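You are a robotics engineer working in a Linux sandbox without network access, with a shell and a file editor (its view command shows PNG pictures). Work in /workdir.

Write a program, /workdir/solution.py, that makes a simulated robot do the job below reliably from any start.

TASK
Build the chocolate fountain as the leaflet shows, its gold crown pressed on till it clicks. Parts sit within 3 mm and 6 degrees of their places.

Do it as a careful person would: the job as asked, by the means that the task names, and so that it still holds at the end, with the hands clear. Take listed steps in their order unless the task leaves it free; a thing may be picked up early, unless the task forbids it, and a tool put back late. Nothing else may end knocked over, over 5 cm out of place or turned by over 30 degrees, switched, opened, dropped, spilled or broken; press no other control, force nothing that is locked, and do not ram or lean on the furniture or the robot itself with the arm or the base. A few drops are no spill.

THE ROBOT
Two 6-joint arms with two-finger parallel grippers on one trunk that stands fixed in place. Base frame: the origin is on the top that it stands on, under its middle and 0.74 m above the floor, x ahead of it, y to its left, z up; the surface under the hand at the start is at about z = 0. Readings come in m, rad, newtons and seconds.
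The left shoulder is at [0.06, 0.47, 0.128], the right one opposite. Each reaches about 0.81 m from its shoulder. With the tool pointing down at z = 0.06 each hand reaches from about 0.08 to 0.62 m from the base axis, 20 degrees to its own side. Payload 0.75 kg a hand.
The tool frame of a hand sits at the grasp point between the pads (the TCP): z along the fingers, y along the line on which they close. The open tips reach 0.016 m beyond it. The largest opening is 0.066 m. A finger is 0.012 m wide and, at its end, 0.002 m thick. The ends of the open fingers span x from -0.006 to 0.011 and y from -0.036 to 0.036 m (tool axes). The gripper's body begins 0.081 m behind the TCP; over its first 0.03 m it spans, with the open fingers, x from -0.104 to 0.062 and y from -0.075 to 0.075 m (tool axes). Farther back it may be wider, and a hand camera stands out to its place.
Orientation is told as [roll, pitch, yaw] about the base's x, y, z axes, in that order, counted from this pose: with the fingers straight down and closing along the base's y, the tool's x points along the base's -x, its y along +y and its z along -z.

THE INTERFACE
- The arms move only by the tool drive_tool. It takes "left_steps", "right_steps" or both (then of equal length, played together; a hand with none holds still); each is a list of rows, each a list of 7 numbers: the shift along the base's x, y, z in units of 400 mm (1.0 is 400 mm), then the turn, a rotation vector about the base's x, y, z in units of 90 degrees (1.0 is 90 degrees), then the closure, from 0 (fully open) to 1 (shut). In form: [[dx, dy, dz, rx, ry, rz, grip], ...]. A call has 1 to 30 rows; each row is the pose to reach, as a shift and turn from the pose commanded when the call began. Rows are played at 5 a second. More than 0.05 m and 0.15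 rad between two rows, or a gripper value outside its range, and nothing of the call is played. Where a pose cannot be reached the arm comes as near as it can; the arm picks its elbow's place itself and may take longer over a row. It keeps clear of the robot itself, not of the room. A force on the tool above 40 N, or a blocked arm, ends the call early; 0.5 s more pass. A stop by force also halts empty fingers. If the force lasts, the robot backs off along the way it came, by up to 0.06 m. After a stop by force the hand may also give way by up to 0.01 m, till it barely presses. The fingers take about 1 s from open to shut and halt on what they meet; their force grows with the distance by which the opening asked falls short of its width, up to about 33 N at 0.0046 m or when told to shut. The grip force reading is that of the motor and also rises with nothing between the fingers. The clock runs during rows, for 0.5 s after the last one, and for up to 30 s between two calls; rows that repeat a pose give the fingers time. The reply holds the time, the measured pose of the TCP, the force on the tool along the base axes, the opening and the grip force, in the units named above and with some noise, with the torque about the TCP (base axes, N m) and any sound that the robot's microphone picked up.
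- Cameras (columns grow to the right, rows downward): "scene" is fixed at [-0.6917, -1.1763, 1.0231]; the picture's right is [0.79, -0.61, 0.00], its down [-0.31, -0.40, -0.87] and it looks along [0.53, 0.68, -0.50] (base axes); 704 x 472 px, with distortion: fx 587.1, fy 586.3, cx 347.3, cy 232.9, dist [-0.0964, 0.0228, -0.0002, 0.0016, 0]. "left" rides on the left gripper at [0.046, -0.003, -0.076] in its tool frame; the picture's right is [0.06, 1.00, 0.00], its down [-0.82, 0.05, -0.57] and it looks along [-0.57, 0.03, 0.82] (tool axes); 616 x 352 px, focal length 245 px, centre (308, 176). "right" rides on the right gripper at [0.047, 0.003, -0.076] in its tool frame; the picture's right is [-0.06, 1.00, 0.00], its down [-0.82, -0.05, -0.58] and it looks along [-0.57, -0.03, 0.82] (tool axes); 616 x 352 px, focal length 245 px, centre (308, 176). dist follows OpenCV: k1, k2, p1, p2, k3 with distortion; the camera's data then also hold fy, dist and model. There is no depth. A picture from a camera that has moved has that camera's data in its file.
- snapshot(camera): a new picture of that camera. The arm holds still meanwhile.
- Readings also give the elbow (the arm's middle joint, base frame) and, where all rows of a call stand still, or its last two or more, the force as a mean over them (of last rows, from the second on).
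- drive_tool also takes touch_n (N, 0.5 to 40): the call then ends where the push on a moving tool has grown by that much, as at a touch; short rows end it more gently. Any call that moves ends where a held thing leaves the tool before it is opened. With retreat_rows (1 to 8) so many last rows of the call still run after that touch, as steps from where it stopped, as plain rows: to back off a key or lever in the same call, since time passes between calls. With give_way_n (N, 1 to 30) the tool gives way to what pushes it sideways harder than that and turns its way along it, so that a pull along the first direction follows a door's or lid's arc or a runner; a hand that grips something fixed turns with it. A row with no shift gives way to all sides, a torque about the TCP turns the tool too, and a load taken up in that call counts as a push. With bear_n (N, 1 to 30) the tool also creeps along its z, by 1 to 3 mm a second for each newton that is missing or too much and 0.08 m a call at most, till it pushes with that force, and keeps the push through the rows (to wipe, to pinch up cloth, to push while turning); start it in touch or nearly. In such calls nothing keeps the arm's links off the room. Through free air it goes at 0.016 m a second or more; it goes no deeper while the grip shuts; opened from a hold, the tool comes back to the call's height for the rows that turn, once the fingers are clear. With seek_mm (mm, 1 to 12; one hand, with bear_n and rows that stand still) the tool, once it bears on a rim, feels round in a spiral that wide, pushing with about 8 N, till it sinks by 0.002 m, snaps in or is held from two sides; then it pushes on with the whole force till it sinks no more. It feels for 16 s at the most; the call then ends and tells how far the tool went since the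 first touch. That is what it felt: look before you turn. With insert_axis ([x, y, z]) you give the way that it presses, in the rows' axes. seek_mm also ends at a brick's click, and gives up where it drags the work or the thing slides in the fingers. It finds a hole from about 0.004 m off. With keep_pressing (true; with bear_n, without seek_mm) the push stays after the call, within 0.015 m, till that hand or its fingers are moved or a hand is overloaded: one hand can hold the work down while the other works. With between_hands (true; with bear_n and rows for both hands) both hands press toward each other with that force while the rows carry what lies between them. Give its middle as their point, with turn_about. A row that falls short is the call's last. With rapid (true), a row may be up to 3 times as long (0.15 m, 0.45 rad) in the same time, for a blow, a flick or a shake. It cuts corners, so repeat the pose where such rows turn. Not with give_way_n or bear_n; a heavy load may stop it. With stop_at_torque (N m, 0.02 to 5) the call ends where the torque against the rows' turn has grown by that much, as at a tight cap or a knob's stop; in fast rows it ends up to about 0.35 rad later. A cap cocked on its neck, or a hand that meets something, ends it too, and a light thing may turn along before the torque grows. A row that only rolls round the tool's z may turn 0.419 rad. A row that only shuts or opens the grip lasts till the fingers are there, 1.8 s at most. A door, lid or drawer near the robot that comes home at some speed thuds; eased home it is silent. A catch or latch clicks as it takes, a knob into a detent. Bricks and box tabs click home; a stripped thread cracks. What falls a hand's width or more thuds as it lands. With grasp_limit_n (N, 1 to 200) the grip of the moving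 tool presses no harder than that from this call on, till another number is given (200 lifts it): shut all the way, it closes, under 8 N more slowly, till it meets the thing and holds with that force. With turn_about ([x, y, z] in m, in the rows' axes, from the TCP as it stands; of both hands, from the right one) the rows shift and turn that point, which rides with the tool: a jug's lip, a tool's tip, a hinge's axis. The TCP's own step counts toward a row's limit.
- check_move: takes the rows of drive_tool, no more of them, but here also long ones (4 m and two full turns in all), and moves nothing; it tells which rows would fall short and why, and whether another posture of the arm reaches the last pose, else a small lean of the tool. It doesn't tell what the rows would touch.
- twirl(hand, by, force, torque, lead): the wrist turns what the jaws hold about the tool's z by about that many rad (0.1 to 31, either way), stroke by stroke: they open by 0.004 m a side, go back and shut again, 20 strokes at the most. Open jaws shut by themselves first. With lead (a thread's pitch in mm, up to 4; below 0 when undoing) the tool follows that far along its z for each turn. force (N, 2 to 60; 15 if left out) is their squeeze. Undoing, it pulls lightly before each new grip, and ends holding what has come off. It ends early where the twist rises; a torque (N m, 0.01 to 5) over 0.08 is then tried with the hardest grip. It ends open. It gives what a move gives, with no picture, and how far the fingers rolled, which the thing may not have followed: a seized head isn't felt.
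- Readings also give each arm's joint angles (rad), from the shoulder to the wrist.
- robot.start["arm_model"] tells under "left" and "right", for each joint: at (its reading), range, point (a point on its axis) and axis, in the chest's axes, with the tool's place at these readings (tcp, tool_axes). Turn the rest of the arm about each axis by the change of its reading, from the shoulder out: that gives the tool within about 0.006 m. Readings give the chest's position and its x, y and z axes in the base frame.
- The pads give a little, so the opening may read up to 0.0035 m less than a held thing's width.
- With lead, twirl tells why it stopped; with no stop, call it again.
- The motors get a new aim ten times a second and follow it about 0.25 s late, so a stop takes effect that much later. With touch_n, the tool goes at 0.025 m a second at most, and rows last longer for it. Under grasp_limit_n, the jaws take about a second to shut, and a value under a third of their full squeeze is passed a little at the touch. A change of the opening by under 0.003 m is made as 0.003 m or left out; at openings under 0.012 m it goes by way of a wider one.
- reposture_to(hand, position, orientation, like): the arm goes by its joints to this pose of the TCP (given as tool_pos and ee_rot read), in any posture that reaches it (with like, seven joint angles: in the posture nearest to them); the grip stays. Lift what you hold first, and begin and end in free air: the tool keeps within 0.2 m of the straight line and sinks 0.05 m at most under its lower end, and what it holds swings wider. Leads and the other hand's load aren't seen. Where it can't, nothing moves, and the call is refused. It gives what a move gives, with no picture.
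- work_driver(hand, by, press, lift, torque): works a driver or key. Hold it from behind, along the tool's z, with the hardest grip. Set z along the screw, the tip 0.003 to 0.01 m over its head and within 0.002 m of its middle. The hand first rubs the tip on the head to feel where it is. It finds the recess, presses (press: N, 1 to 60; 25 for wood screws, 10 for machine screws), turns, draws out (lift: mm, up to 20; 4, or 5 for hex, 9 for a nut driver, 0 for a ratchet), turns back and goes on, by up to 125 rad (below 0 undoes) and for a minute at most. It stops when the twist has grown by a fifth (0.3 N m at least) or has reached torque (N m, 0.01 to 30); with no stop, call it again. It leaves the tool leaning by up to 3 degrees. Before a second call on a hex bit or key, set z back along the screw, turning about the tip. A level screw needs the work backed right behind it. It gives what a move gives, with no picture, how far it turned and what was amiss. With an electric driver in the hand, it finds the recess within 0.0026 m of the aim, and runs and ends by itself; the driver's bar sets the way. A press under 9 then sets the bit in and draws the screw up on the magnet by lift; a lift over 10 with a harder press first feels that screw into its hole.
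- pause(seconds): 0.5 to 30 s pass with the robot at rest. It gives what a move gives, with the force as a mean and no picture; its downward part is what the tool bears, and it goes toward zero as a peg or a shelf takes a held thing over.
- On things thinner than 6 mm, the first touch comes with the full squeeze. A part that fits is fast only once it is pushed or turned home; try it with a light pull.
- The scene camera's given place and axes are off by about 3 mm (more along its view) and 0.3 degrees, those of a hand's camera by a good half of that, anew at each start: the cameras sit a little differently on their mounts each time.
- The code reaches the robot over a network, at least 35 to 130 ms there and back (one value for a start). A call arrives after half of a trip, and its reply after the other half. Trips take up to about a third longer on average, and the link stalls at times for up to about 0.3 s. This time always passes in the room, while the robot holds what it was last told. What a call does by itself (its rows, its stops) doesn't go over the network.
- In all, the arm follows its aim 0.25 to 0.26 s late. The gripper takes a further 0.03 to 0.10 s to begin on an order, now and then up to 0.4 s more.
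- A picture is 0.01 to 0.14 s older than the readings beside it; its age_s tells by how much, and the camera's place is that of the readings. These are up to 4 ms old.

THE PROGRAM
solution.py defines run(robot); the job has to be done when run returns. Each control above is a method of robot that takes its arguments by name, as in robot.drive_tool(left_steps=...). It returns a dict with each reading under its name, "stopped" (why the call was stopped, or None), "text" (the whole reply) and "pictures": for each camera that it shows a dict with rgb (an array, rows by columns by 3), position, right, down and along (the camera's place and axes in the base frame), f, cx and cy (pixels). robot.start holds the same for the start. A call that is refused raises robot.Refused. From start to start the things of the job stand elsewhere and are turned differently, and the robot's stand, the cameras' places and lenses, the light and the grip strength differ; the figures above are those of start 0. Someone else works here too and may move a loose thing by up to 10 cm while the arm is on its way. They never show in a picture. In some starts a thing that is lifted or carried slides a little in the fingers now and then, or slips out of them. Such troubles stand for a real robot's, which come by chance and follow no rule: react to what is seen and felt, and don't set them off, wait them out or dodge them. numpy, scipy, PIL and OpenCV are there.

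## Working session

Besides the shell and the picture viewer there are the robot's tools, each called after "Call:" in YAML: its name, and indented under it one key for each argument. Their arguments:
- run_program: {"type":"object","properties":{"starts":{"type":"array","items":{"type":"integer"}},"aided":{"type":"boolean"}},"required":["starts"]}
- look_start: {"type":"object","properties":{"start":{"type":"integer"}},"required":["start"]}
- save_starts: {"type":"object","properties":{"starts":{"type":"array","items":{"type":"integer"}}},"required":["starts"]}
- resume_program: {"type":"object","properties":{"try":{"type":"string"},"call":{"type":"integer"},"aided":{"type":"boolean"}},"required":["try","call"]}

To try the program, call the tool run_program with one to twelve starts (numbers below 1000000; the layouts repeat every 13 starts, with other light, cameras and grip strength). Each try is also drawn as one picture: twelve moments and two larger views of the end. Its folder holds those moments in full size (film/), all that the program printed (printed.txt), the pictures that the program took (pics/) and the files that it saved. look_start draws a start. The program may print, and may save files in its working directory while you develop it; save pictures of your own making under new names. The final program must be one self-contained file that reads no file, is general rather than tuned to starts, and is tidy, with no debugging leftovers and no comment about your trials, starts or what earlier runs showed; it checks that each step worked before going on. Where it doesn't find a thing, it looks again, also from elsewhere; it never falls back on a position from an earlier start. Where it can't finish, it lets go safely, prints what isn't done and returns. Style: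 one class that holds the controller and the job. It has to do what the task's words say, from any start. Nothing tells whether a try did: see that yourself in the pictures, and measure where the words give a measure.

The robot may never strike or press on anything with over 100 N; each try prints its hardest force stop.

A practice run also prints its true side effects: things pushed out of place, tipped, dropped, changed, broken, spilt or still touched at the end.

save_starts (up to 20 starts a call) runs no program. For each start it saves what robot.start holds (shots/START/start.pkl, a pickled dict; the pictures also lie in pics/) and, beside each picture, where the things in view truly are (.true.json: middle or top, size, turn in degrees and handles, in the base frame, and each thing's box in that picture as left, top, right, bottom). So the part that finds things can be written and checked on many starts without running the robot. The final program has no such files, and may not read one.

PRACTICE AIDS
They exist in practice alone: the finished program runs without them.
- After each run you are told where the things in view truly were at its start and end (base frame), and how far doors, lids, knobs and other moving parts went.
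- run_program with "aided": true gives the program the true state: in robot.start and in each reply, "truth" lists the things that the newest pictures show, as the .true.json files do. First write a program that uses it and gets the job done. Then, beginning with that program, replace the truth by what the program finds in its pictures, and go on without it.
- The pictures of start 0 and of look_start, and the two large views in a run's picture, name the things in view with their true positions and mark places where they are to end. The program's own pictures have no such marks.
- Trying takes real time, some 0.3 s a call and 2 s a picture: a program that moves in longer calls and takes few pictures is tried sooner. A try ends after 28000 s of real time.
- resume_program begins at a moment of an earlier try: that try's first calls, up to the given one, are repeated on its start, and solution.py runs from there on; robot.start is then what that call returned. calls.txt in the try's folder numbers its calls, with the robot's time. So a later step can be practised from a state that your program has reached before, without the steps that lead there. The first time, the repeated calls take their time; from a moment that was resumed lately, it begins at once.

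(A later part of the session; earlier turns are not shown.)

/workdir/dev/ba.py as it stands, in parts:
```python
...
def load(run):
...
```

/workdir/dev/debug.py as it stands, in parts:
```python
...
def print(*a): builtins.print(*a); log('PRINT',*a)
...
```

Call:
run_program:
  starts: [207,212,214,140,141,142,143,144,146,147]
  aided: true

```text
start 207: the program ran to its end; ended at 730 s after 812 calls; force stops 0; side effects: none; picture: runs/037_start207/film.png
truly, at the start (base frame, m): fountain basin middle [0.206, 0.284, 0.018], turned 14.0 degrees; auger middle [0.301, 0.483, 0.093], turned -95.0 degrees; fountain column middle [0.398, 0.372, 0.078], turned -65.0 degrees; large fountain tier middle [0.255, -0.143, 0.017], turned -77.0 degrees; medium fountain tier middle [0.549, -0.395, 0.016], turned 27.0 degrees; small fountain tier middle [0.43, -0.149, 0.014], turned 75.0 degrees; auger guide middle [0.168, -0.381, 0.017], turned -130.0 degrees; fountain crown middle [0.318, -0.291, 0.013], turned 130.0 degrees; fountain base middle [0.325, 0.05, 0.058], turned -90.0 degrees; fountain leaflet middle [0.555, 0.272, 0.133], turned -90.0 degrees; auger holder middle [0.301, 0.483, 0.017], turned -95.0 degrees
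truly, at the end (base frame, m): fountain basin middle [0.326, 0.05, 0.088], turned -15.0 degrees; fountain column middle [0.326, 0.05, 0.152], turned -153.0 degrees; large fountain tier middle [0.326, 0.05, 0.129], turned -148.0 degrees; medium fountain tier middle [0.326, 0.05, 0.166], turned 164.0 degrees; small fountain tier middle [0.326, 0.051, 0.199], turned 31.0 degrees; auger guide middle [0.326, 0.05, 0.243], turned -14.0 degrees; fountain crown middle [0.326, 0.05, 0.232], turned -102.0 degrees; auger holder middle [0.298, 0.482, 0.017], turned -95.0 degrees; rose bush middle [0.28, 0.66, 0.033], turned -90.0 degrees; fountain leaflet middle [0.555, 0.272, 0.133], turned -90.0 degrees; rose bush middle [0.215, 0.66, 0.033], turned -90.0 degrees; podium middle [0.355, 0.66, 0.023], turned -90.0 degrees; parts holder middle [0.288, 0.72, 0.009], turned -90.0 degrees
Trouble with the guide: the guide cannot be put on as it is held
The fountain is built and its crown has clicked.

start 212: the program ran to its end; ended at 780 s after 741 calls; force stops 0; side effects: none; picture: runs/037_start212/film.png
truly, at the start (base frame, m): fountain basin middle [0.224, 0.26, 0.018], turned 179.0 degrees; auger middle [0.294, 0.444, 0.093], turned -119.0 degrees; fountain column middle [0.377, 0.276, 0.078], turned -116.0 degrees; large fountain tier middle [0.151, -0.063, 0.017], turned -97.0 degrees; medium fountain tier middle [0.14, -0.235, 0.016], turned -153.0 degrees; small fountain tier middle [0.513, -0.079, 0.014], turned 97.0 degrees; auger guide middle [0.274, -0.481, 0.017], turned -113.0 degrees; fountain crown middle [0.306, -0.161, 0.013], turned 135.0 degrees; fountain base middle [0.325, 0.05, 0.058], turned -90.0 degrees; fountain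 leaflet middle [0.561, 0.252, 0.133], turned -92.0 degrees; auger holder middle [0.294, 0.444, 0.017], turned -119.0 degrees
truly, at the end (base frame, m): fountain basin middle [0.325, 0.05, 0.088], turned -142.0 degrees; fountain column middle [0.326, 0.05, 0.152], turned -99.0 degrees; large fountain tier middle [0.326, 0.05, 0.129], turned -158.0 degrees; medium fountain tier middle [0.326, 0.05, 0.166], turned 104.0 degrees; small fountain tier middle [0.326, 0.05, 0.199], turned 64.0 degrees; auger guide middle [0.325, 0.05, 0.243], turned 22.0 degrees; fountain crown middle [0.326, 0.05, 0.232], turned 52.0 degrees; rose bush middle [0.28, 0.66, 0.033], turned -90.0 degrees; fountain leaflet middle [0.561, 0.252, 0.133], turned -92.0 degrees; rose bush middle [0.215, 0.66, 0.033], turned -90.0 degrees; podium middle [0.355, 0.66, 0.023], turned -90.0 degrees
Trouble with the small tier: the small tier is not where it was
The fountain is built and its crown has clicked.

start 214: the program ran to its end; ended at 974 s after 954 calls; force stops 1, the hardest at 40 N; side effects: none; picture: runs/037_start214/film.png
truly, at the start (base frame, m): fountain basin middle [0.169, 0.098, 0.018], turned -79.0 degrees; auger middle [0.205, 0.294, 0.093], turned -123.0 degrees; fountain column middle [0.383, 0.339, 0.078], turned -41.0 degrees; large fountain tier middle [0.095, -0.179, 0.017], turned 82.0 degrees; medium fountain tier middle [0.41, -0.536, 0.016], turned 57.0 degrees; small fountain tier middle [0.449, -0.268, 0.014], turned 173.0 degrees; auger guide middle [0.236, -0.332, 0.017], turned 177.0 degrees; fountain crown middle [0.5, -0.39, 0.013], turned 6.0 degrees; rose bush middle [0.33, 0.51, 0.033], turned -90.0 degrees; podium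 middle [0.405, 0.51, 0.023], turned -90.0 degrees; rose bush middle [0.265, 0.51, 0.033], turned -90.0 degrees; yellow racehorse middle [0.41, 0.615, 0.038], turned -90.0 degrees; red racehorse middle [0.36, 0.615, 0.038], turned -90.0 degrees; parts holder middle [0.338, 0.57, 0.009], turned -90.0 degrees; finish banner middle [0.51, 0.57, 0.013], turned -90.0 degrees; fountain base middle [0.375, -0.1, 0.058], turned -90.0 degrees
truly, at the end (base frame, m): fountain basin middle [0.421, -0.025, 0.088], turned -68.0 degrees; auger middle [0.316, 0.218, 0.023], turned 31.0 degrees; fountain column middle [0.334, 0.19, 0.026], turned -149.0 degrees; large fountain tier middle [0.095, -0.179, 0.017], turned 82.0 degrees; medium fountain tier middle [0.41, -0.536, 0.016], turned 57.0 degrees; small fountain tier middle [0.449, -0.268, 0.014], turned 173.0 degrees; auger guide middle [0.236, -0.332, 0.017], turned 177.0 degrees; fountain crown middle [0.5, -0.39, 0.013], turned 6.0 degrees; rose bush middle [0.265, 0.51, 0.033], turned -90.0 degrees; rose bush middle [0.33, 0.51, 0.033], turned -90.0 degrees; auger holder middle [0.2, 0.296, 0.017], turned -123.0 degrees; podium middle [0.405, 0.51, 0.023], turned -90.0 degrees; parts holder middle [0.338, 0.57, 0.009], turned -90.0 degrees; yellow racehorse middle [0.41, 0.615, 0.038], turned -90.0 degrees; finish banner middle [0.51, 0.57, 0.013], turned -90.0 degrees
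Trouble with the column: the column is not to be made out in the fingers
Trouble with the column: stopped in row 2 (left hand): the force on the tool passed its limit at 40 N (the readings are from after the stop); the commanded pose is now the measured one
Trouble with the column: the column cannot be put on as it is held
Trouble with the column: the column has slipped
Trouble with the column: the column is not to be found
Trouble with the column: the column is not to be found
Trouble with the column: the column is not to be found
Trouble with the column: the column is not to be found
Trouble with the column: the column is not to be found
Trouble with the column: the column is not to be found
Giving up: the column could not be put on
Not done: column, large tier, medium tier, small tier, crown, guide

start 140: the program ran to its end; ended at 184 s after 168 calls; force stops 0; side effects: none; picture: runs/037_start140/film.png
truly, at the start (base frame, m): fountain basin middle [0.359, 0.203, 0.018], turned 78.0 degrees; auger middle [0.258, 0.406, 0.093], turned -91.0 degrees; fountain column middle [0.388, 0.39, 0.078], turned -84.0 degrees; large fountain tier middle [0.179, -0.115, 0.017], turned -48.0 degrees; medium fountain tier middle [0.218, -0.321, 0.016], turned 30.0 degrees; small fountain tier middle [0.399, -0.215, 0.014], turned 3.0 degrees; auger guide middle [0.322, -0.501, 0.017], turned 93.0 degrees; fountain crown middle [0.544, -0.377, 0.013], turned -30.0 degrees; fountain base middle [0.375, 0.0, 0.058], turned -90.0 degrees; fountain leaflet middle [0.627, 0.219, 0.133], turned -88.0 degrees; auger holder middle [0.258, 0.406, 0.017], turned -91.0 degrees
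truly, at the end (base frame, m): fountain basin middle [0.359, 0.203, 0.018], turned 78.0 degrees; auger middle [0.258, 0.406, 0.093], turned -91.0 degrees; fountain column middle [0.388, 0.39, 0.078], turned -84.0 degrees; large fountain tier middle [0.179, -0.115, 0.017], turned -48.0 degrees; medium fountain tier middle [0.218, -0.321, 0.016], turned 30.0 degrees; small fountain tier middle [0.399, -0.215, 0.014], turned 3.0 degrees; auger guide middle [0.322, -0.501, 0.017], turned 93.0 degrees; fountain crown middle [0.544, -0.377, 0.013], turned -30.0 degrees; auger holder middle [0.258, 0.406, 0.017], turned -91.0 degrees; rose bush middle [0.265, 0.61, 0.033], turned -90.0 degrees; rose bush middle [0.33, 0.61, 0.033], turned -90.0 degrees; podium middle [0.405, 0.61, 0.023], turned -90.0 degrees; parts holder middle [0.338, 0.67, 0.009], turned -90.0 degrees; blue racehorse middle [0.26, 0.715, 0.038], turned -90.0 degrees; purple racehorse middle [0.31, 0.715, 0.038], turned -90.0 degrees; red racehorse middle [0.36, 0.715, 0.038], turned -90.0 degrees
Giving up: the crown is not to be found
Not done: basin, auger, column, large tier, medium tier, small tier, crown, guide

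start 141: the program ran to its end; ended at 672 s after 687 calls; force stops 0; side effects: none; picture: runs/037_start141/film.png
truly, at the start (base frame, m): fountain basin middle [0.355, 0.214, 0.018], turned -169.0 degrees; auger middle [0.212, 0.394, 0.093], turned -109.0 degrees; fountain column middle [0.421, 0.372, 0.078], turned -99.0 degrees; large fountain tier middle [0.371, -0.245, 0.017], turned -85.0 degrees; medium fountain tier middle [0.399, -0.457, 0.016], turned 7.0 degrees; small fountain tier middle [0.573, -0.225, 0.014], turned -158.0 degrees; auger guide middle [0.134, -0.223, 0.017], turned -58.0 degrees; fountain crown middle [0.529, -0.105, 0.013], turned -172.0 degrees; fountain base middle [0.375, 0.0, 0.058], turned -90.0 degrees; fountain leaflet middle [0.617, 0.226, 0.133], turned -94.0 degrees; auger holder middle [0.212, 0.394, 0.017], turned -109.0 degrees
truly, at the end (base frame, m): fountain basin middle [0.375, -0.001, 0.088], turned 137.0 degrees; fountain column middle [0.375, -0.001, 0.152], turned 166.0 degrees; large fountain tier middle [0.375, -0.001, 0.129], turned -135.0 degrees; medium fountain tier middle [0.376, -0.001, 0.166], turned 149.0 degrees; small fountain tier middle [0.375, -0.001, 0.199], turned -92.0 degrees; auger guide middle [0.376, 0.0, 0.243], turned 1.0 degrees; fountain crown middle [0.375, -0.001, 0.232], turned 170.0 degrees; auger holder middle [0.211, 0.397, 0.017], turned -109.0 degrees; rose bush middle [0.265, 0.61, 0.033], turned -90.0 degrees; rose bush middle [0.33, 0.61, 0.033], turned -90.0 degrees; podium middle [0.405, 0.61, 0.023], turned -90.0 degrees; parts holder middle [0.338, 0.67, 0.009], turned -90.0 degrees; blue racehorse middle [0.26, 0.715, 0.038], turned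 -90.0 degrees; purple racehorse middle [0.31, 0.715, 0.038], turned -90.0 degrees; red racehorse middle [0.36, 0.715, 0.038], turned -90.0 degrees
The fountain is built and its crown has clicked.

start 142: the program ran to its end; ended at 748 s after 892 calls; force stops 0; side effects: none; picture: runs/037_start142/film.png
truly, at the start (base frame, m): fountain basin middle [0.206, 0.284, 0.018], turned 14.0 degrees; auger middle [0.301, 0.483, 0.093], turned -95.0 degrees; fountain column middle [0.398, 0.372, 0.078], turned -65.0 degrees; large fountain tier middle [0.255, -0.143, 0.017], turned -77.0 degrees; medium fountain tier middle [0.549, -0.395, 0.016], turned 27.0 degrees; small fountain tier middle [0.43, -0.149, 0.014], turned 75.0 degrees; auger guide middle [0.168, -0.381, 0.017], turned -130.0 degrees; fountain crown middle [0.318, -0.291, 0.013], turned 130.0 degrees; fountain base middle [0.325, 0.05, 0.058], turned -90.0 degrees; fountain leaflet middle [0.555, 0.272, 0.133], turned -90.0 degrees; auger holder middle [0.301, 0.483, 0.017], turned -95.0 degrees
truly, at the end (base frame, m): fountain basin middle [0.326, 0.05, 0.088], turned 44.0 degrees; fountain column middle [0.326, 0.05, 0.152], turned -154.0 degrees; large fountain tier middle [0.326, 0.05, 0.129], turned -146.0 degrees; medium fountain tier middle [0.326, 0.05, 0.166], turned 8.0 degrees; small fountain tier middle [0.326, 0.05, 0.199], turned 24.0 degrees; auger guide middle [0.326, 0.051, 0.243], turned -13.0 degrees; fountain crown middle [0.326, 0.05, 0.232], turned -102.0 degrees; auger holder middle [0.298, 0.481, 0.017], turned -95.0 degrees; fountain leaflet middle [0.555, 0.272, 0.133], turned -90.0 degrees; rose bush middle [0.28, 0.66, 0.033],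 turned -90.0 degrees; rose bush middle [0.215, 0.66, 0.033], turned -90.0 degrees; podium middle [0.355, 0.66, 0.023], turned -90.0 degrees
Trouble with the guide: the guide cannot be put on as it is held
The fountain is built and its crown has clicked.

start 143: the program ran to its end; ended at 1287 s after 1276 calls; force stops 0; side effects: none; picture: runs/037_start143/film.png
truly, at the start (base frame, m): fountain basin middle [0.345, 0.249, 0.018], turned -85.0 degrees; auger middle [0.189, 0.402, 0.093], turned -88.0 degrees; fountain column middle [0.132, 0.208, 0.078], turned 180.0 degrees; large fountain tier middle [0.279, -0.175, 0.017], turned -81.0 degrees; medium fountain tier middle [0.271, -0.334, 0.016], turned 89.0 degrees; small fountain tier middle [0.485, -0.171, 0.014], turned -71.0 degrees; auger guide middle [0.483, -0.285, 0.017], turned -136.0 degrees; fountain crown middle [0.2, 0.016, 0.013], turned 160.0 degrees; fountain base middle [0.375, 0.0, 0.058], turned -90.0 degrees; fountain leaflet middle [0.561, 0.327, 0.133], turned -91.0 degrees; auger holder middle [0.189, 0.402, 0.017], turned -88.0 degrees
truly, at the end (base frame, m): fountain basin middle [0.374, 0.0, 0.088], turned -138.0 degrees; auger middle [0.375, 0.0, 0.175], turned 149.0 degrees; fountain column middle [0.375, 0.0, 0.152], turned 149.0 degrees; large fountain tier middle [0.379, -0.243, 0.017], turned 128.0 degrees; medium fountain tier middle [0.271, -0.334, 0.016], turned 89.0 degrees; small fountain tier middle [0.485, -0.171, 0.014], turned -71.0 degrees; auger guide middle [0.483, -0.285, 0.017], turned -136.0 degrees; fountain crown middle [0.2, 0.016, 0.013], turned 160.0 degrees; auger holder middle [0.189, 0.404, 0.017], turned -88.0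 degrees; rose bush middle [0.265, 0.61, 0.033], turned -90.0 degrees; rose bush middle [0.33, 0.61, 0.033], turned -90.0 degrees; fountain leaflet middle [0.561, 0.327, 0.133], turned -91.0 degrees; podium middle [0.405, 0.61, 0.023], turned -90.0 degrees; parts holder middle [0.338, 0.67, 0.009], turned -90.0 degrees; blue racehorse middle [0.26, 0.715, 0.038], turned -90.0 degrees; purple racehorse middle [0.31, 0.715, 0.038], turned -90.0 degrees
Trouble with the large tier: the large tier has slipped
Trouble with the large tier: stopped in row 1 (right hand): the held thing left the tool; the commanded pose is now the measured one
Trouble with the large tier: the large tier is not to be found
Trouble with the large tier: the large tier is not to be found
Trouble with the large tier: the large tier is not to be found
Trouble with the large tier: the large tier is not to be found
Trouble with the large tier: the large tier is not to be found
Trouble with the large tier: the large tier is not to be found
Trouble with the large tier: the large tier is not to be found
Trouble with the large tier: the large tier is not to be found
Giving up: the large tier could not be put on
Not done: large tier, medium tier, small tier, crown, guide

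start 144: the program ran to its end; ended at 738 s after 728 calls; force stops 0; side effects: none; picture: runs/037_start144/film.png
truly, at the start (base frame, m): fountain basin middle [0.217, 0.223, 0.018], turned -105.0 degrees; auger middle [0.219, 0.389, 0.093], turned -93.0 degrees; fountain column middle [0.409, 0.449, 0.078], turned 158.0 degrees; large fountain tier middle [0.234, -0.208, 0.017], turned 36.0 degrees; medium fountain tier middle [0.312, -0.419, 0.016], turned 34.0 degrees; small fountain tier middle [0.451, -0.156, 0.014], turned -176.0 degrees; auger guide middle [0.474, -0.485, 0.017], turned -7.0 degrees; fountain crown middle [0.485, -0.307, 0.013], turned -177.0 degrees; fountain base middle [0.375, 0.0, 0.058], turned -90.0 degrees; fountain leaflet middle [0.624, 0.157, 0.133], turned -92.0 degrees; auger holder middle [0.219, 0.389, 0.017], turned -93.0 degrees
truly, at the end (base frame, m): fountain basin middle [0.376, 0.0, 0.088], turned -144.0 degrees; fountain column middle [0.375, 0.0, 0.152], turned 53.0 degrees; large fountain tier middle [0.375, -0.001, 0.129], turned -36.0 degrees; medium fountain tier middle [0.375, 0.0, 0.166], turned -11.0 degrees; small fountain tier middle [0.376, 0.0, 0.199], turned 171.0 degrees; auger guide middle [0.376, 0.0, 0.243], turned -52.0 degrees; fountain crown middle [0.375, 0.0, 0.232], turned 135.0 degrees; auger holder middle [0.214, 0.388, 0.017], turned -93.0 degrees
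Trouble with the guide: the guide is not where it was
The fountain is built and its crown has clicked.

start 146: the program ran to its end; ended at 666 s after 690 calls; force stops 0; side effects: none; picture: runs/037_start146/film.png
truly, at the start (base frame, m): fountain basin middle [0.292, 0.222, 0.018], turned 93.0 degrees; auger middle [0.123, 0.263, 0.093], turned -81.0 degrees; fountain column middle [0.375, 0.506, 0.078], turned -112.0 degrees; large fountain tier middle [0.229, -0.192, 0.017], turned -88.0 degrees; medium fountain tier middle [0.221, -0.379, 0.016], turned 48.0 degrees; small fountain tier middle [0.387, -0.177, 0.014], turned 56.0 degrees; auger guide middle [0.518, -0.28, 0.017], turned -113.0 degrees; fountain crown middle [0.482, -0.403, 0.013], turned 120.0 degrees; fountain base middle [0.275, 0.0, 0.058], turned -90.0 degrees; fountain leaflet middle [0.533, 0.239, 0.133], turned -88.0 degrees; auger holder middle [0.123, 0.263, 0.017], turned -81.0 degrees
truly, at the end (base frame, m): fountain basin middle [0.275, 0.0, 0.088], turned 115.0 degrees; fountain column middle [0.275, -0.001, 0.152], turned 128.0 degrees; large fountain tier middle [0.275, 0.0, 0.129], turned -164.0 degrees; medium fountain tier middle [0.276, -0.001, 0.166], turned 144.0 degrees; small fountain tier middle [0.276, -0.001, 0.199], turned 38.0 degrees; auger guide middle [0.276, -0.001, 0.243], turned -104.0 degrees; fountain crown middle [0.275, -0.001, 0.232], turned 139.0 degrees; rose bush middle [0.23, 0.61, 0.033], turned -90.0 degrees; podium middle [0.305, 0.61, 0.023], turned -90.0 degrees; auger holder middle [0.122, 0.266, 0.017], turned -81.0 degrees; rose bush middle [0.165, 0.61, 0.033], turned -90.0 degrees; fountain leaflet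 middle [0.533, 0.239, 0.133], turned -88.0 degrees; parts holder middle [0.238, 0.67, 0.009], turned -90.0 degrees; red racehorse middle [0.26, 0.715, 0.038], turned -90.0 degrees; yellow racehorse middle [0.31, 0.715, 0.038], turned -90.0 degrees; purple racehorse middle [0.21, 0.715, 0.038], turned -90.0 degrees
The fountain is built and its crown has clicked.

start 147: the program ran to its end; ended at 693 s after 708 calls; force stops 0; side effects: none; picture: runs/037_start147/film.png
truly, at the start (base frame, m): fountain basin middle [0.224, 0.26, 0.018], turned 179.0 degrees; auger middle [0.294, 0.444, 0.093], turned -119.0 degrees; fountain column middle [0.377, 0.276, 0.078], turned -116.0 degrees; large fountain tier middle [0.151, -0.063, 0.017], turned -97.0 degrees; medium fountain tier middle [0.14, -0.235, 0.016], turned -153.0 degrees; small fountain tier middle [0.513, -0.079, 0.014], turned 97.0 degrees; auger guide middle [0.274, -0.481, 0.017], turned -113.0 degrees; fountain crown middle [0.306, -0.161, 0.013], turned 135.0 degrees; fountain base middle [0.325, 0.05, 0.058], turned -90.0 degrees; fountain leaflet middle [0.561, 0.252, 0.133], turned -92.0 degrees; auger holder middle [0.294, 0.444, 0.017], turned -119.0 degrees
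truly, at the end (base frame, m): fountain basin middle [0.326, 0.05, 0.088], turned -144.0 degrees; fountain column middle [0.326, 0.049, 0.152], turned -99.0 degrees; large fountain tier middle [0.326, 0.049, 0.129], turned -148.0 degrees; medium fountain tier middle [0.326, 0.049, 0.166], turned -83.0 degrees; small fountain tier middle [0.326, 0.05, 0.199], turned 81.0 degrees; auger guide middle [0.326, 0.05, 0.243], turned 22.0 degrees; fountain crown middle [0.326, 0.049, 0.232], turned 51.0 degrees; auger holder middle [0.291, 0.444, 0.017], turned -119.0 degrees; fountain leaflet middle [0.561, 0.252, 0.133], turned -92.0 degrees; fountain base middle [0.325, 0.05, 0.058], turned -90.0 degrees
The fountain is built and its crown has clicked.
```

```bash
cd /workdir && d=runs/037_start214; n=$(grep -n "MARK picked column" $d/log.txt | head -1 | cut -d: -f1); tail -n +$n $d/log.txt | grep -v check_move | head -120 | cut -c1-200
```

```text
tail: invalid number of lines: ‘+’
```

```bash
cd /workdir && d=runs/037_start140; grep -E "crown" $d/log.txt | awk '{printf "%s:%s ", $2, $7} END{print ""}' | fold -w 200 | head -30; d=runs/037_start143; n=$(grep -n "MARK added column" $d/log.txt | head -1 | cut -d: -f1); tail -n +$n $d/log.txt | grep -E "MOVED|PRINT|PLAN|MARK|  ! |drive" | grep -v check_move | head -70 | cut -c1-200
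```

```text
33:0.39 36: 38:0.55 40:0.43 42:0.45 33:0.38 36: 38:0.42 40:0.41 42:0.44 33:0.36 36:0.29 38:0.35 40:0.39 42:0.42 33:0.37 36: 38: 40:0.41 42:0.41 33:0.34 36: 38: 40:0.37 42:0.33 33:0.36 36: 38:0.69 40:0
.39 42:0.42 33:0.39 36: 38:0.55 40:0.43 42:0.45 68:0.37 70:0.46 73:0.40 68:0.33 70:0.43 73:0.38 68:0.32 70:0.43 73:0.36 68:0.32 70:0.43 73:0.36 68:0.32 70:0.41 73:0.33 68:0.32 70:0.41 73:0.36 68:0.29 
70:0.41 73:0.34 68:0.11 70:0.13 73:0.07 68:0.37 70:0.46 73:0.40 68:0.35 70:0.45 73:0.40 105:0.38 110:0.38 112:0.45 114:0.47 68:0.32 70:0.41 73:0.36 105:0.34 110:0.34 112:0.40 114:0.43 68:0.33 70:0.42 
73:0.35 105:0.34 110:0.33 112:0.40 114:0.43 68:0.32 70:0.43 73:0.37 105:0.32 110:0.35 112:0.36 114:0.43 68:0.34 70:0.44 73:0.38 105:0.36 110:0.37 112:0.37 114:0.46 68:0.28 70:0.38 73:0.33 105:0.31 110
:0.29 112:0.32 68:0.10 70:0.08 73:0.07 105:0.10 110:0.39 112:0.08 68:0.35 70:0.45 73:0.40 105:0.38 110:0.38 112:0.45 114:0.47 117:0.41 119:0.41 122:0.38 117:0.38 119:0.39 122:0.35 117:0.35 119:0.38 12
2:0.34 117:0.31 119:0.38 122:0.36 117:0.35 119:0.37 122:0.32 117:0.34 119:0.35 122:0.33 117:0.09 119:0.10 122:0.09 117:0.08 119:0.07 122:0.08 117:0.41 119:0.41 122:0.38 117:0.41 119:0.40 122:0.38 153:
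 156:0.42 158:0.39 160:0.51 162:0.41 117:0.39 119:0.39 122:0.35 153: 156:0.39 158:0.30 160:0.48 162:0.38 117:0.36 119:0.38 122:0.33 153: 156:0.35 158:0.36 160:0.45 162:0.36 117:0.35 119:0.37 122:0.34 
153:0.31 156:0.38 158:0.27 160:0.45 162:0.37 117:0.39 119:0.38 122:0.35 153: 156:0.39 158:0.29 160:0.48 162:0.39 122:0.10 117:0.41 119:0.40 122:0.38 153: 156:0.42 158:0.39 160:0.51 162:0.41 Giving:not
 Not:large [:err 
MARK added column call 302 t=320.9
PLAN large tier right tilt 54 yaw 150 direct True q [  30.7   29.1  103.8   45.3   83.9 -140. ]
  drive 308 right cmd [0. 0. 0.] [0. 0. 0.] got [ 0. -0.  0.] [0. 0. 0.] gap 66.0 F [-1.3 -1.5  0.3]  
  drive 314 right cmd [-1.  -0.2 -7.4] [ 0.   2.1 -0.1] got [-3.  -1.1 -8.6] [-0.   3.3  0. ] gap 66.0 F [-8.9 -2.9  2. ]  
  drive 316 right cmd [-29.5  19.  -25.4] [ 0. -0. -0.] got [-27.6  18.  -26.4] [-0.   0.4 -0.2] gap 66.0 F [4.7 1.6 2.2]  
  drive 318 right cmd [-20.9  12.  -14.8] [ 0.  -1.5  0.1] got [-21.1  11.4 -20.3] [-0.9 -0.7  0. ] gap 66.0 F [ 9.4  4.  -2.7]  
  drive 320 right cmd [-6.9  4.5 -0.3] [ 0. -0.  0.] got [-7.6  3.9 -3.6] [-0.1  0.4  0. ] gap 66.0 F [10.8  5.2 -3.8]  
  drive 321 right cmd [-2.8  2.7  0.3] [ 0. -0.  0.] got [-2.6  3.  -0.4] [ 0.1 -0.1  0.1] gap 66.0 F [11.2  5.6 -5.6]  
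  drive 322 right cmd [-2.3  0.9 -1. ] [ 0. -0. -0.] got [-2.6  0.6 -0.4] [-0.1  0.  -0. ] gap 66.0 F [10.9  5.9 -5. ]  
  drive 323 right cmd [0. 0. 0.] [0. 0. 0.] got [-1.   0.3 -0.2] [ 0.2 -0.1 -0.3] gap 53.0 F [3.5 1.6 0.1]  
  drive 325 right cmd [ 0.   0.  59.9] [0. 0. 0.] got [-0.5  0.7 56.9] [-0.3  0.6  0.3] gap 53.0 F [-0.7  0.2 -8.6]  
MARK picked large tier call 326 t=346.2
PRINT Trouble with the large tier: the large tier has slipped
   ! 329 pause None ['heard: thud, thud']
   ! 330 drive_tool stopped in row 1 (right hand): the held thing left the tool; the commanded pose is now the measured one ['stopped in row 1 (right hand): the held thing left the tool; the commanded
  drive 330 left cmd [0. 0. 0.] [0. 0. 0.] got [-0.   0.1 -0. ] [ 0.1 -0.  -0. ] gap 66.0 F [-1.   0.5 -0.8]  
PRINT Trouble with the large tier: stopped in row 1 (right hand): the held thing left the tool; the commanded pose is now the measured one
  drive 332 left cmd [0. 0. 0.] [0. 0. 0.] got [ 0. -0. -0.] [-0.  -0.1  0. ] gap 66.0 F [-0.7  0.6 -0.3]  
  drive 333 right cmd [0. 0. 0.] [0. 0. 0.] got [0. 0. 0.] [0. 0. 0.] gap 66.0 F [-2.7 -0.4 -3.2]  
PRINT Trouble with the large tier: the large tier is not to be found
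  drive 447 left cmd [0. 0. 0.] [0. 0. 0.] got [0. 0. 0.] [0. 0. 0.] gap 66.0 F [ 2.9 -1.1  2.3]  
  drive 448 right cmd [0. 0. 0.] [0. 0. 0.] got [ 0. -0.  0.] [0. 0. 0.] gap 66.0 F [-6.1 -4.1 -5.5]  
PRINT Trouble with the large tier: the large tier is not to be found
  drive 567 left cmd [0. 0. 0.] [0. 0. 0.] got [-0.1  0.  -0. ] [ 0.  0. -0.] gap 66.0 F [ 2.5 -1.   1.3]  
  drive 568 right cmd [0. 0. 0.] [0. 0. 0.] got [0. 0. 0.] [0. 0. 0.] gap 66.0 F [-6.3 -8.1 -7.3]  
PRINT Trouble with the large tier: the large tier is not to be found
  drive 685 left cmd [0. 0. 0.] [0. 0. 0.] got [-0.1  0.  -0. ] [ 0.  -0.1  0. ] gap 66.0 F [ 2.4 -1.   2.3]  
  drive 686 right cmd [0. 0. 0.] [0. 0. 0.] got [0.  0.1 0.1] [-0. -0.  0.] gap 66.0 F [-7.8 -6.1 -6.9]  
PRINT Trouble with the large tier: the large tier is not to be found
  drive 802 left cmd [0. 0. 0.] [0. 0. 0.] got [-0. -0.  0.] [0. 0. 0.] gap 66.0 F [ 2.5 -1.4  1.1]  
  drive 803 right cmd [0. 0. 0.] [0. 0. 0.] got [ 0. -0. -0.] [-0.1 -0.1  0.1] gap 66.0 F [-6.7 -5.1 -6.1]  
PRINT Trouble with the large tier: the large tier is not to be found
  drive 920 left cmd [0. 0. 0.] [0. 0. 0.] got [-0.1  0.  -0. ] [ 0.  0. -0.] gap 66.0 F [ 2.7 -1.9  2.8]  
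  drive 921 right cmd [0. 0. 0.] [0. 0. 0.] got [0. 0. 0.] [0. 0. 0.] gap 66.0 F [-6.4 -7.8 -6. ]  
PRINT Trouble with the large tier: the large tier is not to be found
  drive 1038 left cmd [0. 0. 0.] [0. 0. 0.] got [ 0. -0. -0.] [-0.  -0.1  0. ] gap 66.0 F [ 3.1 -1.9  1.6]  
  drive 1039 right cmd [0. 0. 0.] [0. 0. 0.] got [ 0.   0.1 -0. ] [-0.  0.  0.] gap 66.0 F [-6.1 -6.1 -6.8]  
PRINT Trouble with the large tier: the large tier is not to be found
  drive 1154 left cmd [0. 0. 0.] [0. 0. 0.] got [-0.1  0.1  0. ] [-0. -0. -0.] gap 66.0 F [ 3.2 -1.8  1.8]  
  drive 1155 right cmd [0. 0. 0.] [0. 0. 0.] got [0. 0. 0.] [0. 0. 0.] gap 66.0 F [-8.1 -5.  -6.1]  
PRINT Trouble with the large tier: the large tier is not to be found
PRINT Giving up: the large tier could not be put on
  drive 1272 left cmd [0. 0. 0.] [0. 0. 0.] got [ 0.  -0.   0.1] [ 0. -0. -0.] gap 66.0 F [ 2.8 -1.3  2.2]  
  drive 1273 right cmd [0. 0. 0.] [0. 0. 0.] got [-0.1  0.1 -0. ] [-0.  0.  0.] gap 66.0 F [-6.  -6.9 -5.9]  
PRINT Not done: large tier, medium tier, small tier, crown, guide
PRINT cpu 249.812456933
```

```bash
cd /workdir && d=runs/037_start214; n=$(grep -n "MARK added auger" $d/log.txt | head -1 | cut -d: -f1); tail -n +$n $d/log.txt | grep -v check_move | head -64 | cut -c1-200
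python3 - <<'EOF'
import pickle
V=pickle.load(open('/workdir/runs/037_start143/views.pkl','rb')); print(V[-1]['truth']['large fountain tier'])
V=pickle.load(open('/workdir/runs/037_start140/views.pkl','rb')); print(V[-1]['truth']['fountain crown'])
EOF
cat tmp/show.py
```

```text
MARK added auger call 195 t=214.6
PLAN column left tilt 66 yaw 60 direct True q [ 51.5  22.9 115.1 -58.2  85.4 141. ]
  drive 199 left cmd [0. 0. 0.] [0. 0. 0.] got [-0.3  0.   0. ] [-0.1 -0.  -0.2] gap 65.9 F [  9.5 -15.7   3.3]  
    fit 202 left column+0 n0 sc 0.81 sur 1.2 [-0.9 -0.1 -0.4] [ 0.2 -0.2 -0.1]
    fit 202 left column+0 n0 sc 0.81 sur 0.4 [-0.9 -0.1 -0.4] [ 0.2 -0.1 -0.2]
    fit 204 left column+0 n0 sc 0.72 sur 1.2 [ 0.3  0.8 -0.1] [-0.2  0.   0. ]
    fit 204 left column+0 n0 sc 0.73 sur 0.9 [ 0.3  0.8 -0.1] [-0.2 -0.   0. ]
  drive 205 left cmd [-0.1  0.7 -4.2] [ 1.6 -0.2  0.1] got [-0.5  0.6 -3.2] [ 1.6 -0.4  0.2] gap 65.9 F [ 1.4 -1.5  3.3]  
    fit 206 left column+0 n0 sc 0.72 sur 3.2 [-0.3  0.5  0.1] [-0.1 -0.1  0. ]
    fit 206 left column+0 n0 sc 0.72 sur 2.6 [-0.3  0.5  0.1] [-0.1 -0.   0. ]
  drive 207 left cmd [ 21.1  35.5 -19. ] [-0.  0. -0.] got [ 18.9  37.3 -22.1] [0.8 0.1 0.3] gap 65.9 F [ 1.4 -6.3  1.1]  
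    fit 208 left column+0 n0 sc 0.73 sur 0.5 [ 0.2  0.2 -0.1] [ 0.1 -0.   0. ]
    fit 208 left column+0 n0 sc 0.73 sur 0.3 [ 0.2  0.2 -0.1] [ 0.1 -0.   0. ]
  drive 209 left cmd [14.3 19.6 -7.7] [-0.  0. -0.] got [13.2 20.6 -8.2] [ 0.1 -0.   0.3] gap 65.9 F [ 2.9 -6.  -0.8]  
    fit 210 left column+0 n0 sc 0.67 sur 0.8 [ 0.3  0.1 -0.1] [ 0.  -0.1  0.1]
    fit 210 left column+0 n0 sc 0.67 sur 0.2 [ 0.3  0.1 -0.1] [ 0.  -0.   0.1]
  drive 211 left cmd [ 5.5  6.9 -3.4] [-0.  0. -0.] got [ 6.1  5.4 -1.7] [-0.4 -0.3 -0.1] gap 65.9 F [ 2.5 -5.3  1.3]  
  drive 212 left cmd [ 1.7  5.5 -3.8] [-0.  0. -0.] got [ 0.6  5.8 -3.7] [0.  0.  0.1] gap 65.9 F [ 2.3 -5.2  0.7]  
  drive 213 left cmd [ 2.5  2.1 -1.3] [-0.  0. -0.] got [ 2.9  2.4 -0.6] [-0.2 -0.1 -0. ] gap 65.9 F [ 2.5 -5.5  1.9]  
  drive 214 left cmd [0. 0. 0.] [0. 0. 0.] got [ 0.6  1.  -0.2] [ 0.1 -0.1 -0. ] gap 44.3 F [ 2.3 -2.2  1.4]  
    fit 215 left column+0 n0 sc 0.66 sur 1.5 [-0.1  0.3 -1.9] [ 0.   0.  -0.1]
    fit 215 left column+0 n0 sc 0.66 sur 0.2 [-0.1  0.3 -1.9] [ 0.   0.  -0.1]
  drive 216 left cmd [ 0.  0. 60.] [0. 0. 0.] got [ 0.4 -0.1 45.6] [ 1.1  1.6 -0.6] gap 44.5 F [-0.6  0.1 -9. ]  
  drive 217 left cmd [-0.4  0.1 14.4] [-1.1 -1.6  0.6] got [-0.  -0.7 14.8] [-1.1 -1.2  0.5] gap 44.5 F [ 0.   0.8 -8.9]  
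    fit 218 left column+0 n0 sc 0.20 sur 2.7 [ 0.  -0.8 -0. ] [-0.4  0.  -0.1]
    fit 218 left column+0 n0 sc 0.14 sur 14.9 [  0.3 -17.2   4.4] [3.  0.2 0. ]
    fit 218 left column+0 n0 sc 0.20 sur 2.7 [ 0.  -0.8 -0. ] [-0.4  0.  -0.1]
    fit 218 left column+0 n0 sc 0.33 sur 5.7 [  2.4 -16.5  -6. ] [ 2.  -2.9  0. ]
    fit 218 left column+0 n0 sc 0.20 sur 2.7 [ 0.  -0.8 -0. ] [-0.4  0.  -0.1]
PRINT Trouble with the column: the column is not to be made out in the fingers
RECOVER 218 column
  drive 220 right cmd [0. 0. 0.] [0. 0. 0.] got [-0.3  0.2  0. ] [0.1 0.2 0.1] gap 65.9 F [ 1.3  1.3 -1.1]  
    fit 221 left column+0 n0 sc 0.17 sur 7.6 [-0.3 -0.6  1.3] [1.  0.3 0.4]
    fit 221 left column+0 n0 sc 0.18 sur 11.4 [  0.8 -16.4   4.1] [-2.  -0.2  0. ]
    fit 221 left column+0 n0 sc 0.17 sur 7.6 [-0.3 -0.6  1.3] [1.  0.3 0.4]
    fit 221 left column+0 n0 sc 0.50 sur 6.4 [-1.4 17.2 12.1] [-0.8  3.   0.3]
    fit 225 left column+0 n0 sc 0.35 sur 41.6 [-0.  -0.7 -2.9] [-2.5 -0.8  0.4]
    fit 225 left column+0 n0 sc 0.53 sur 2.3 [-0.2 -0.7 -3. ] [-2.7 -0.1  0.6]
    fit 228 left column+0 n0 sc 0.53 sur 0.1 [ 0. -0. -0.] [-0.  -0.2  0. ]
    fit 228 left column+0 n0 sc 0.52 sur 2.5 [-0.5 -0.  -0. ] [-0.1  2.2  0.4]
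    fit 229 right base+0 n0 sc 0.65 sur 2.1 [-1.   0.5 -0.3] [ 0.1  0.  -0.1]
    fit 229 right auger+0 n0 sc 0.60 sur 1.0 [-0.1 -0.1  0.6] [ 0.6  1.1 -0. ]
    fit 229 right column+0 n0 sc 0.10 sur 0.2 [-0.1 -0.5 -0.5] [0.1 0.  0.1]
  OBS 229 | h 214.9 aside 0.55 -4.42 turn [1.6 2.5]
  drive 230 left cmd [  3.1  -5.7 -20.5] [ 1.6  2.5 -0. ] got [  1.7  -6.4 -21.7] [ 1.4  2.4 -0.2] gap 44.1 F [-6.8 18.1 -9. ]  | h 193.0 aside 1.42 0.49 turn [0.1 0. ]
   MOVED 231 auger [0.375, -0.1, 0.175] [0.38, -0.101, 0.175] 4
  drive 231 left cmd [  1.3   0.4 -14.1] [ 0.  0. -0.] got [  3.6  -0.8 -11.6] [ 0.3 -0.9  0.1] gap 43.9 F [  4.6 -15.5  10.2]  | h 181.4 aside -3.13 1.01 turn [-0.1  0.9]
    fit 232 left column+0 n0 sc 0.41 sur 42.8 [-1.  -0.8 -1.5] [-2.5  6.   0.4]
    fit 232 left column+0 n0 sc 0.49 sur 21.5 [-1.1 -0.8 -1.6] [-2.7  6.2  0.4]
    fit 233 right base+0 n0 sc 0.34 sur 8.0 [-0.9  0.2  0.8] [0.2 0.2 0.3]
    fit 233 right auger+0 n0 sc 0.08 sur 34.0 [-1.5  1.4 -0.7] [ 0.6 -0.8  1. ]
    fit 233 right column+0 n0 sc 0.02 sur 39.7 [ 4.6 -5.5  0.7] [0.1 1.2 0.8]
  OBS 233 | h 181.1 aside -4.56 2.25 turn [1.5 2.7]
   MOVED 234 auger [0.381, -0.101, 0.175] [0.374, -0.1, 0.175] 1
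  drive 234 left cmd [ -1.2   0.4 -10.3] [ 1.5  2.7 -0. ] got [ -4.5   2.  -11.3] [ 1.1  3.7 -0.1] gap 43.9 F [-3.1 11.4 -6.5]  | h 169.7 aside 3.84 -0.86 turn [ 0.5 -1. ]
  drive 235 left cmd [ 2.4 -1.3 -7.1] [ 0.5 -1.   0. ] got [ 2.6  0.1 -4.2] [ 0.4 -0.9  0.3] gap 43.9 F [ 1.1 -3.9  4.1]  | h 165.5 aside 0.24 -1.42 turn [ 0.1 -0.1]
    fit 236 left column+0 n0 sc 0.25 sur 12.9 [-0.3  0.2  0.6] [-1.5 -0.3  0.4]
    fit 236 left column+0 n0 sc 0.47 sur 1.1 [ 0.  -1.3 -2. ] [-4.9  0.4 -0.1]
    fit 237 right base+0 n0 sc 0.48 sur 16.8 [ 1.4 -0.  -1.2] [-0.1 -0.3 -0.5]
    fit 237 right auger+0 n0 sc 0.40 sur 10.3 [ 0.9 -0.8  1. ] [ 0.6 -0.3 -0.8]
    fit 237 right column+0 n0 sc 0.07 sur 4.1 [ 0.2 -2.9  1.6] [-0.2  0.1  0.4]
  OBS 237 | h 165.4 aside -3.58 1.40 turn [3.  3.8]
  drive 238 left cmd [ 0.8 -2.   0.4] [ 3.   3.8 -0. ] got [-0.7 -2.8 -3.2] [ 3.2  3.5 -0.8] gap 43.9 F [ -8.5  20.9 -10.6]  | h 161.9 aside 0.93 0.72 turn [-0.2  0.3]
  drive 239 left cmd [ 0.8  0.6 -4.8] [-0.  0.  0.] got [ 0.1 -0.3 -2.5] [0.  0.2 0.1] gap 43.9 F [ 1.6 -5.7  5.6]  | h 159.4 aside 0.96 1.04 turn [-0.2  0.1]
{'name': 'large fountain tier', 'centre': [0.379, -0.243, 0.017], 'size': [0.136, 0.136, 0.034], 'yaw': 128.0, 'tilt': 180, 'foot_top_z': [0.0, 0.034]}
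{'name': 'fountain crown', 'centre': [0.544, -0.377, 0.013], 'size': [0.058, 0.058, 0.026], 'yaw': -30.0, 'tilt': 0, 'foot_top_z': [0.0, 0.026]}
import sys; sys.path.insert(0,'/workdir/dev')
from off import *
V=loadrun(sys.argv[1]); ns=eval(sys.argv[2]); ims=[]
for i,v in enumerate(V):
    if v.n in ns:
        b=builder(V[min(i+1,len(V)-1)].state if len(sys.argv)>4 and sys.argv[4]=='next' else v.state)
        im=overlay(b,v,list(b.things),2) if (len(sys.argv)<4 or sys.argv[3]!='raw') else cv2.resize(v.image.clip(0,255).astype(np.uint8)[::-1,::-1],None,fx=2,fy=2,interpolation=cv2.INTER_CUBIC)
        cv2.putText(im,f'{v.n} {v.hand}',(5,25),0,0.8,(255,255,0),2); ims.append(im)
sheet(ims,'/workdir/tmp/s.png',2 if len(ims)>1 else 1,0.75 if len(ims)>1 else 1)
```

```bash
cd /workdir && sed -i 's/^V=loadrun(sys.argv\[1\]); ns=eval(sys.argv\[2\])/ns=eval(sys.argv[2]); V=loadsome(sys.argv[1],lambda i,n:min(ns)<=n<=max(ns)+8)/' tmp/show.py && python3 tmp/show.py 037_start214 "[215,218,221,225]" ov next && cp tmp/s.png tmp/s1.png && python3 tmp/show.py 037_start140 "[68,70,73,38]" ov next; python3 - <<'EOF'
import pickle
V=pickle.load(open('/workdir/runs/037_start214/views.pkl','rb'))
for v in V:
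    if 208<v['n']<235: print(v['n'],v['truth']['fountain column'],v['gap'])
EOF
```

```text
210 {'name': 'fountain column', 'centre': [0.383, 0.339, 0.078], 'size': [0.053, 0.053, 0.155], 'yaw': -41.0, 'tilt': 0, 'foot_top_z': [0.0, 0.155]} {'left': 0.0659, 'right': 0.045}
215 {'name': 'fountain column', 'centre': [0.382, 0.338, 0.078], 'size': [0.053, 0.053, 0.155], 'yaw': -40.0, 'tilt': 0, 'foot_top_z': [0.0, 0.155]} {'left': 0.0443, 'right': 0.045}
218 {'name': 'fountain column', 'centre': [0.383, 0.337, 0.121], 'size': [0.053, 0.053, 0.155], 'yaw': -40.0, 'tilt': 0, 'foot_top_z': [0.044, 0.199]} {'left': 0.0445, 'right': 0.045}
221 {'name': 'fountain column', 'centre': [0.383, 0.337, 0.123], 'size': [0.053, 0.053, 0.155], 'yaw': -40.0, 'tilt': 0, 'foot_top_z': [0.045, 0.201]} {'left': 0.0445, 'right': 0.0659}
225 {'name': 'fountain column', 'centre': [0.366, -0.089, 0.33], 'size': [0.053, 0.053, 0.155], 'yaw': -142.0, 'tilt': 3, 'foot_top_z': [0.251, 0.409]} {'left': 0.0441, 'right': 0.0659}
228 {'name': 'fountain column', 'centre': [0.366, -0.09, 0.329], 'size': [0.053, 0.053, 0.155], 'yaw': -142.0, 'tilt': 3, 'foot_top_z': [0.25, 0.408]} {'left': 0.0441, 'right': 0.0659}
229 {'name': 'fountain column', 'centre': [0.366, -0.09, 0.329], 'size': [0.053, 0.053, 0.155], 'yaw': -142.0, 'tilt': 3, 'foot_top_z': [0.25, 0.408]} {'left': 0.0441, 'right': 0.0659}
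232 {'name': 'fountain column', 'centre': [0.372, -0.096, 0.296], 'size': [0.053, 0.053, 0.155], 'yaw': -142.0, 'tilt': 4, 'foot_top_z': [0.217, 0.376]} {'left': 0.0439, 'right': 0.0659}
233 {'name': 'fountain column', 'centre': [0.372, -0.096, 0.296], 'size': [0.053, 0.053, 0.155], 'yaw': -142.0, 'tilt': 5, 'foot_top_z': [0.216, 0.376]} {'left': 0.0439, 'right': 0.0659}Traceback (most recent call last):
  File "/workdir/tmp/show.py", line 7, in <module>
    im=overlay(b,v,list(b.things),2) if (len(sys.argv)<4 or sys.argv[3]!='raw') else cv2.resize(v.image.clip(0,255).astype(np.uint8)[::-1,::-1],None,fx=2,fy=2,interpolation=cv2.INTER_CUBIC)
       ~~~~~~~^^^^^^^^^^^^^^^^^^^^^^
  File "/workdir/dev/off.py", line 8, in overlay
    P,_=b.edges_in_view(view,names); b.motors,b.gap=now
        ~~~~~~~~~~~~~~~^^^^^^^^^^^^
  File "/workdir/dev/main.py", line 788, in edges_in_view
    return np.vstack(points), np.vstack(tangents)
           ~~~~~~~~~^^^^^^^^
    return _nx.concatenate(arrs, 0, dtype=dtype, casting=casting)
           ~~~~~~~~~~~~~~~^^^^^^^^^^^^^^^^^^^^^^^^^^^^^^^^^^^^^^^
ValueError: need at least one array to concatenate
```

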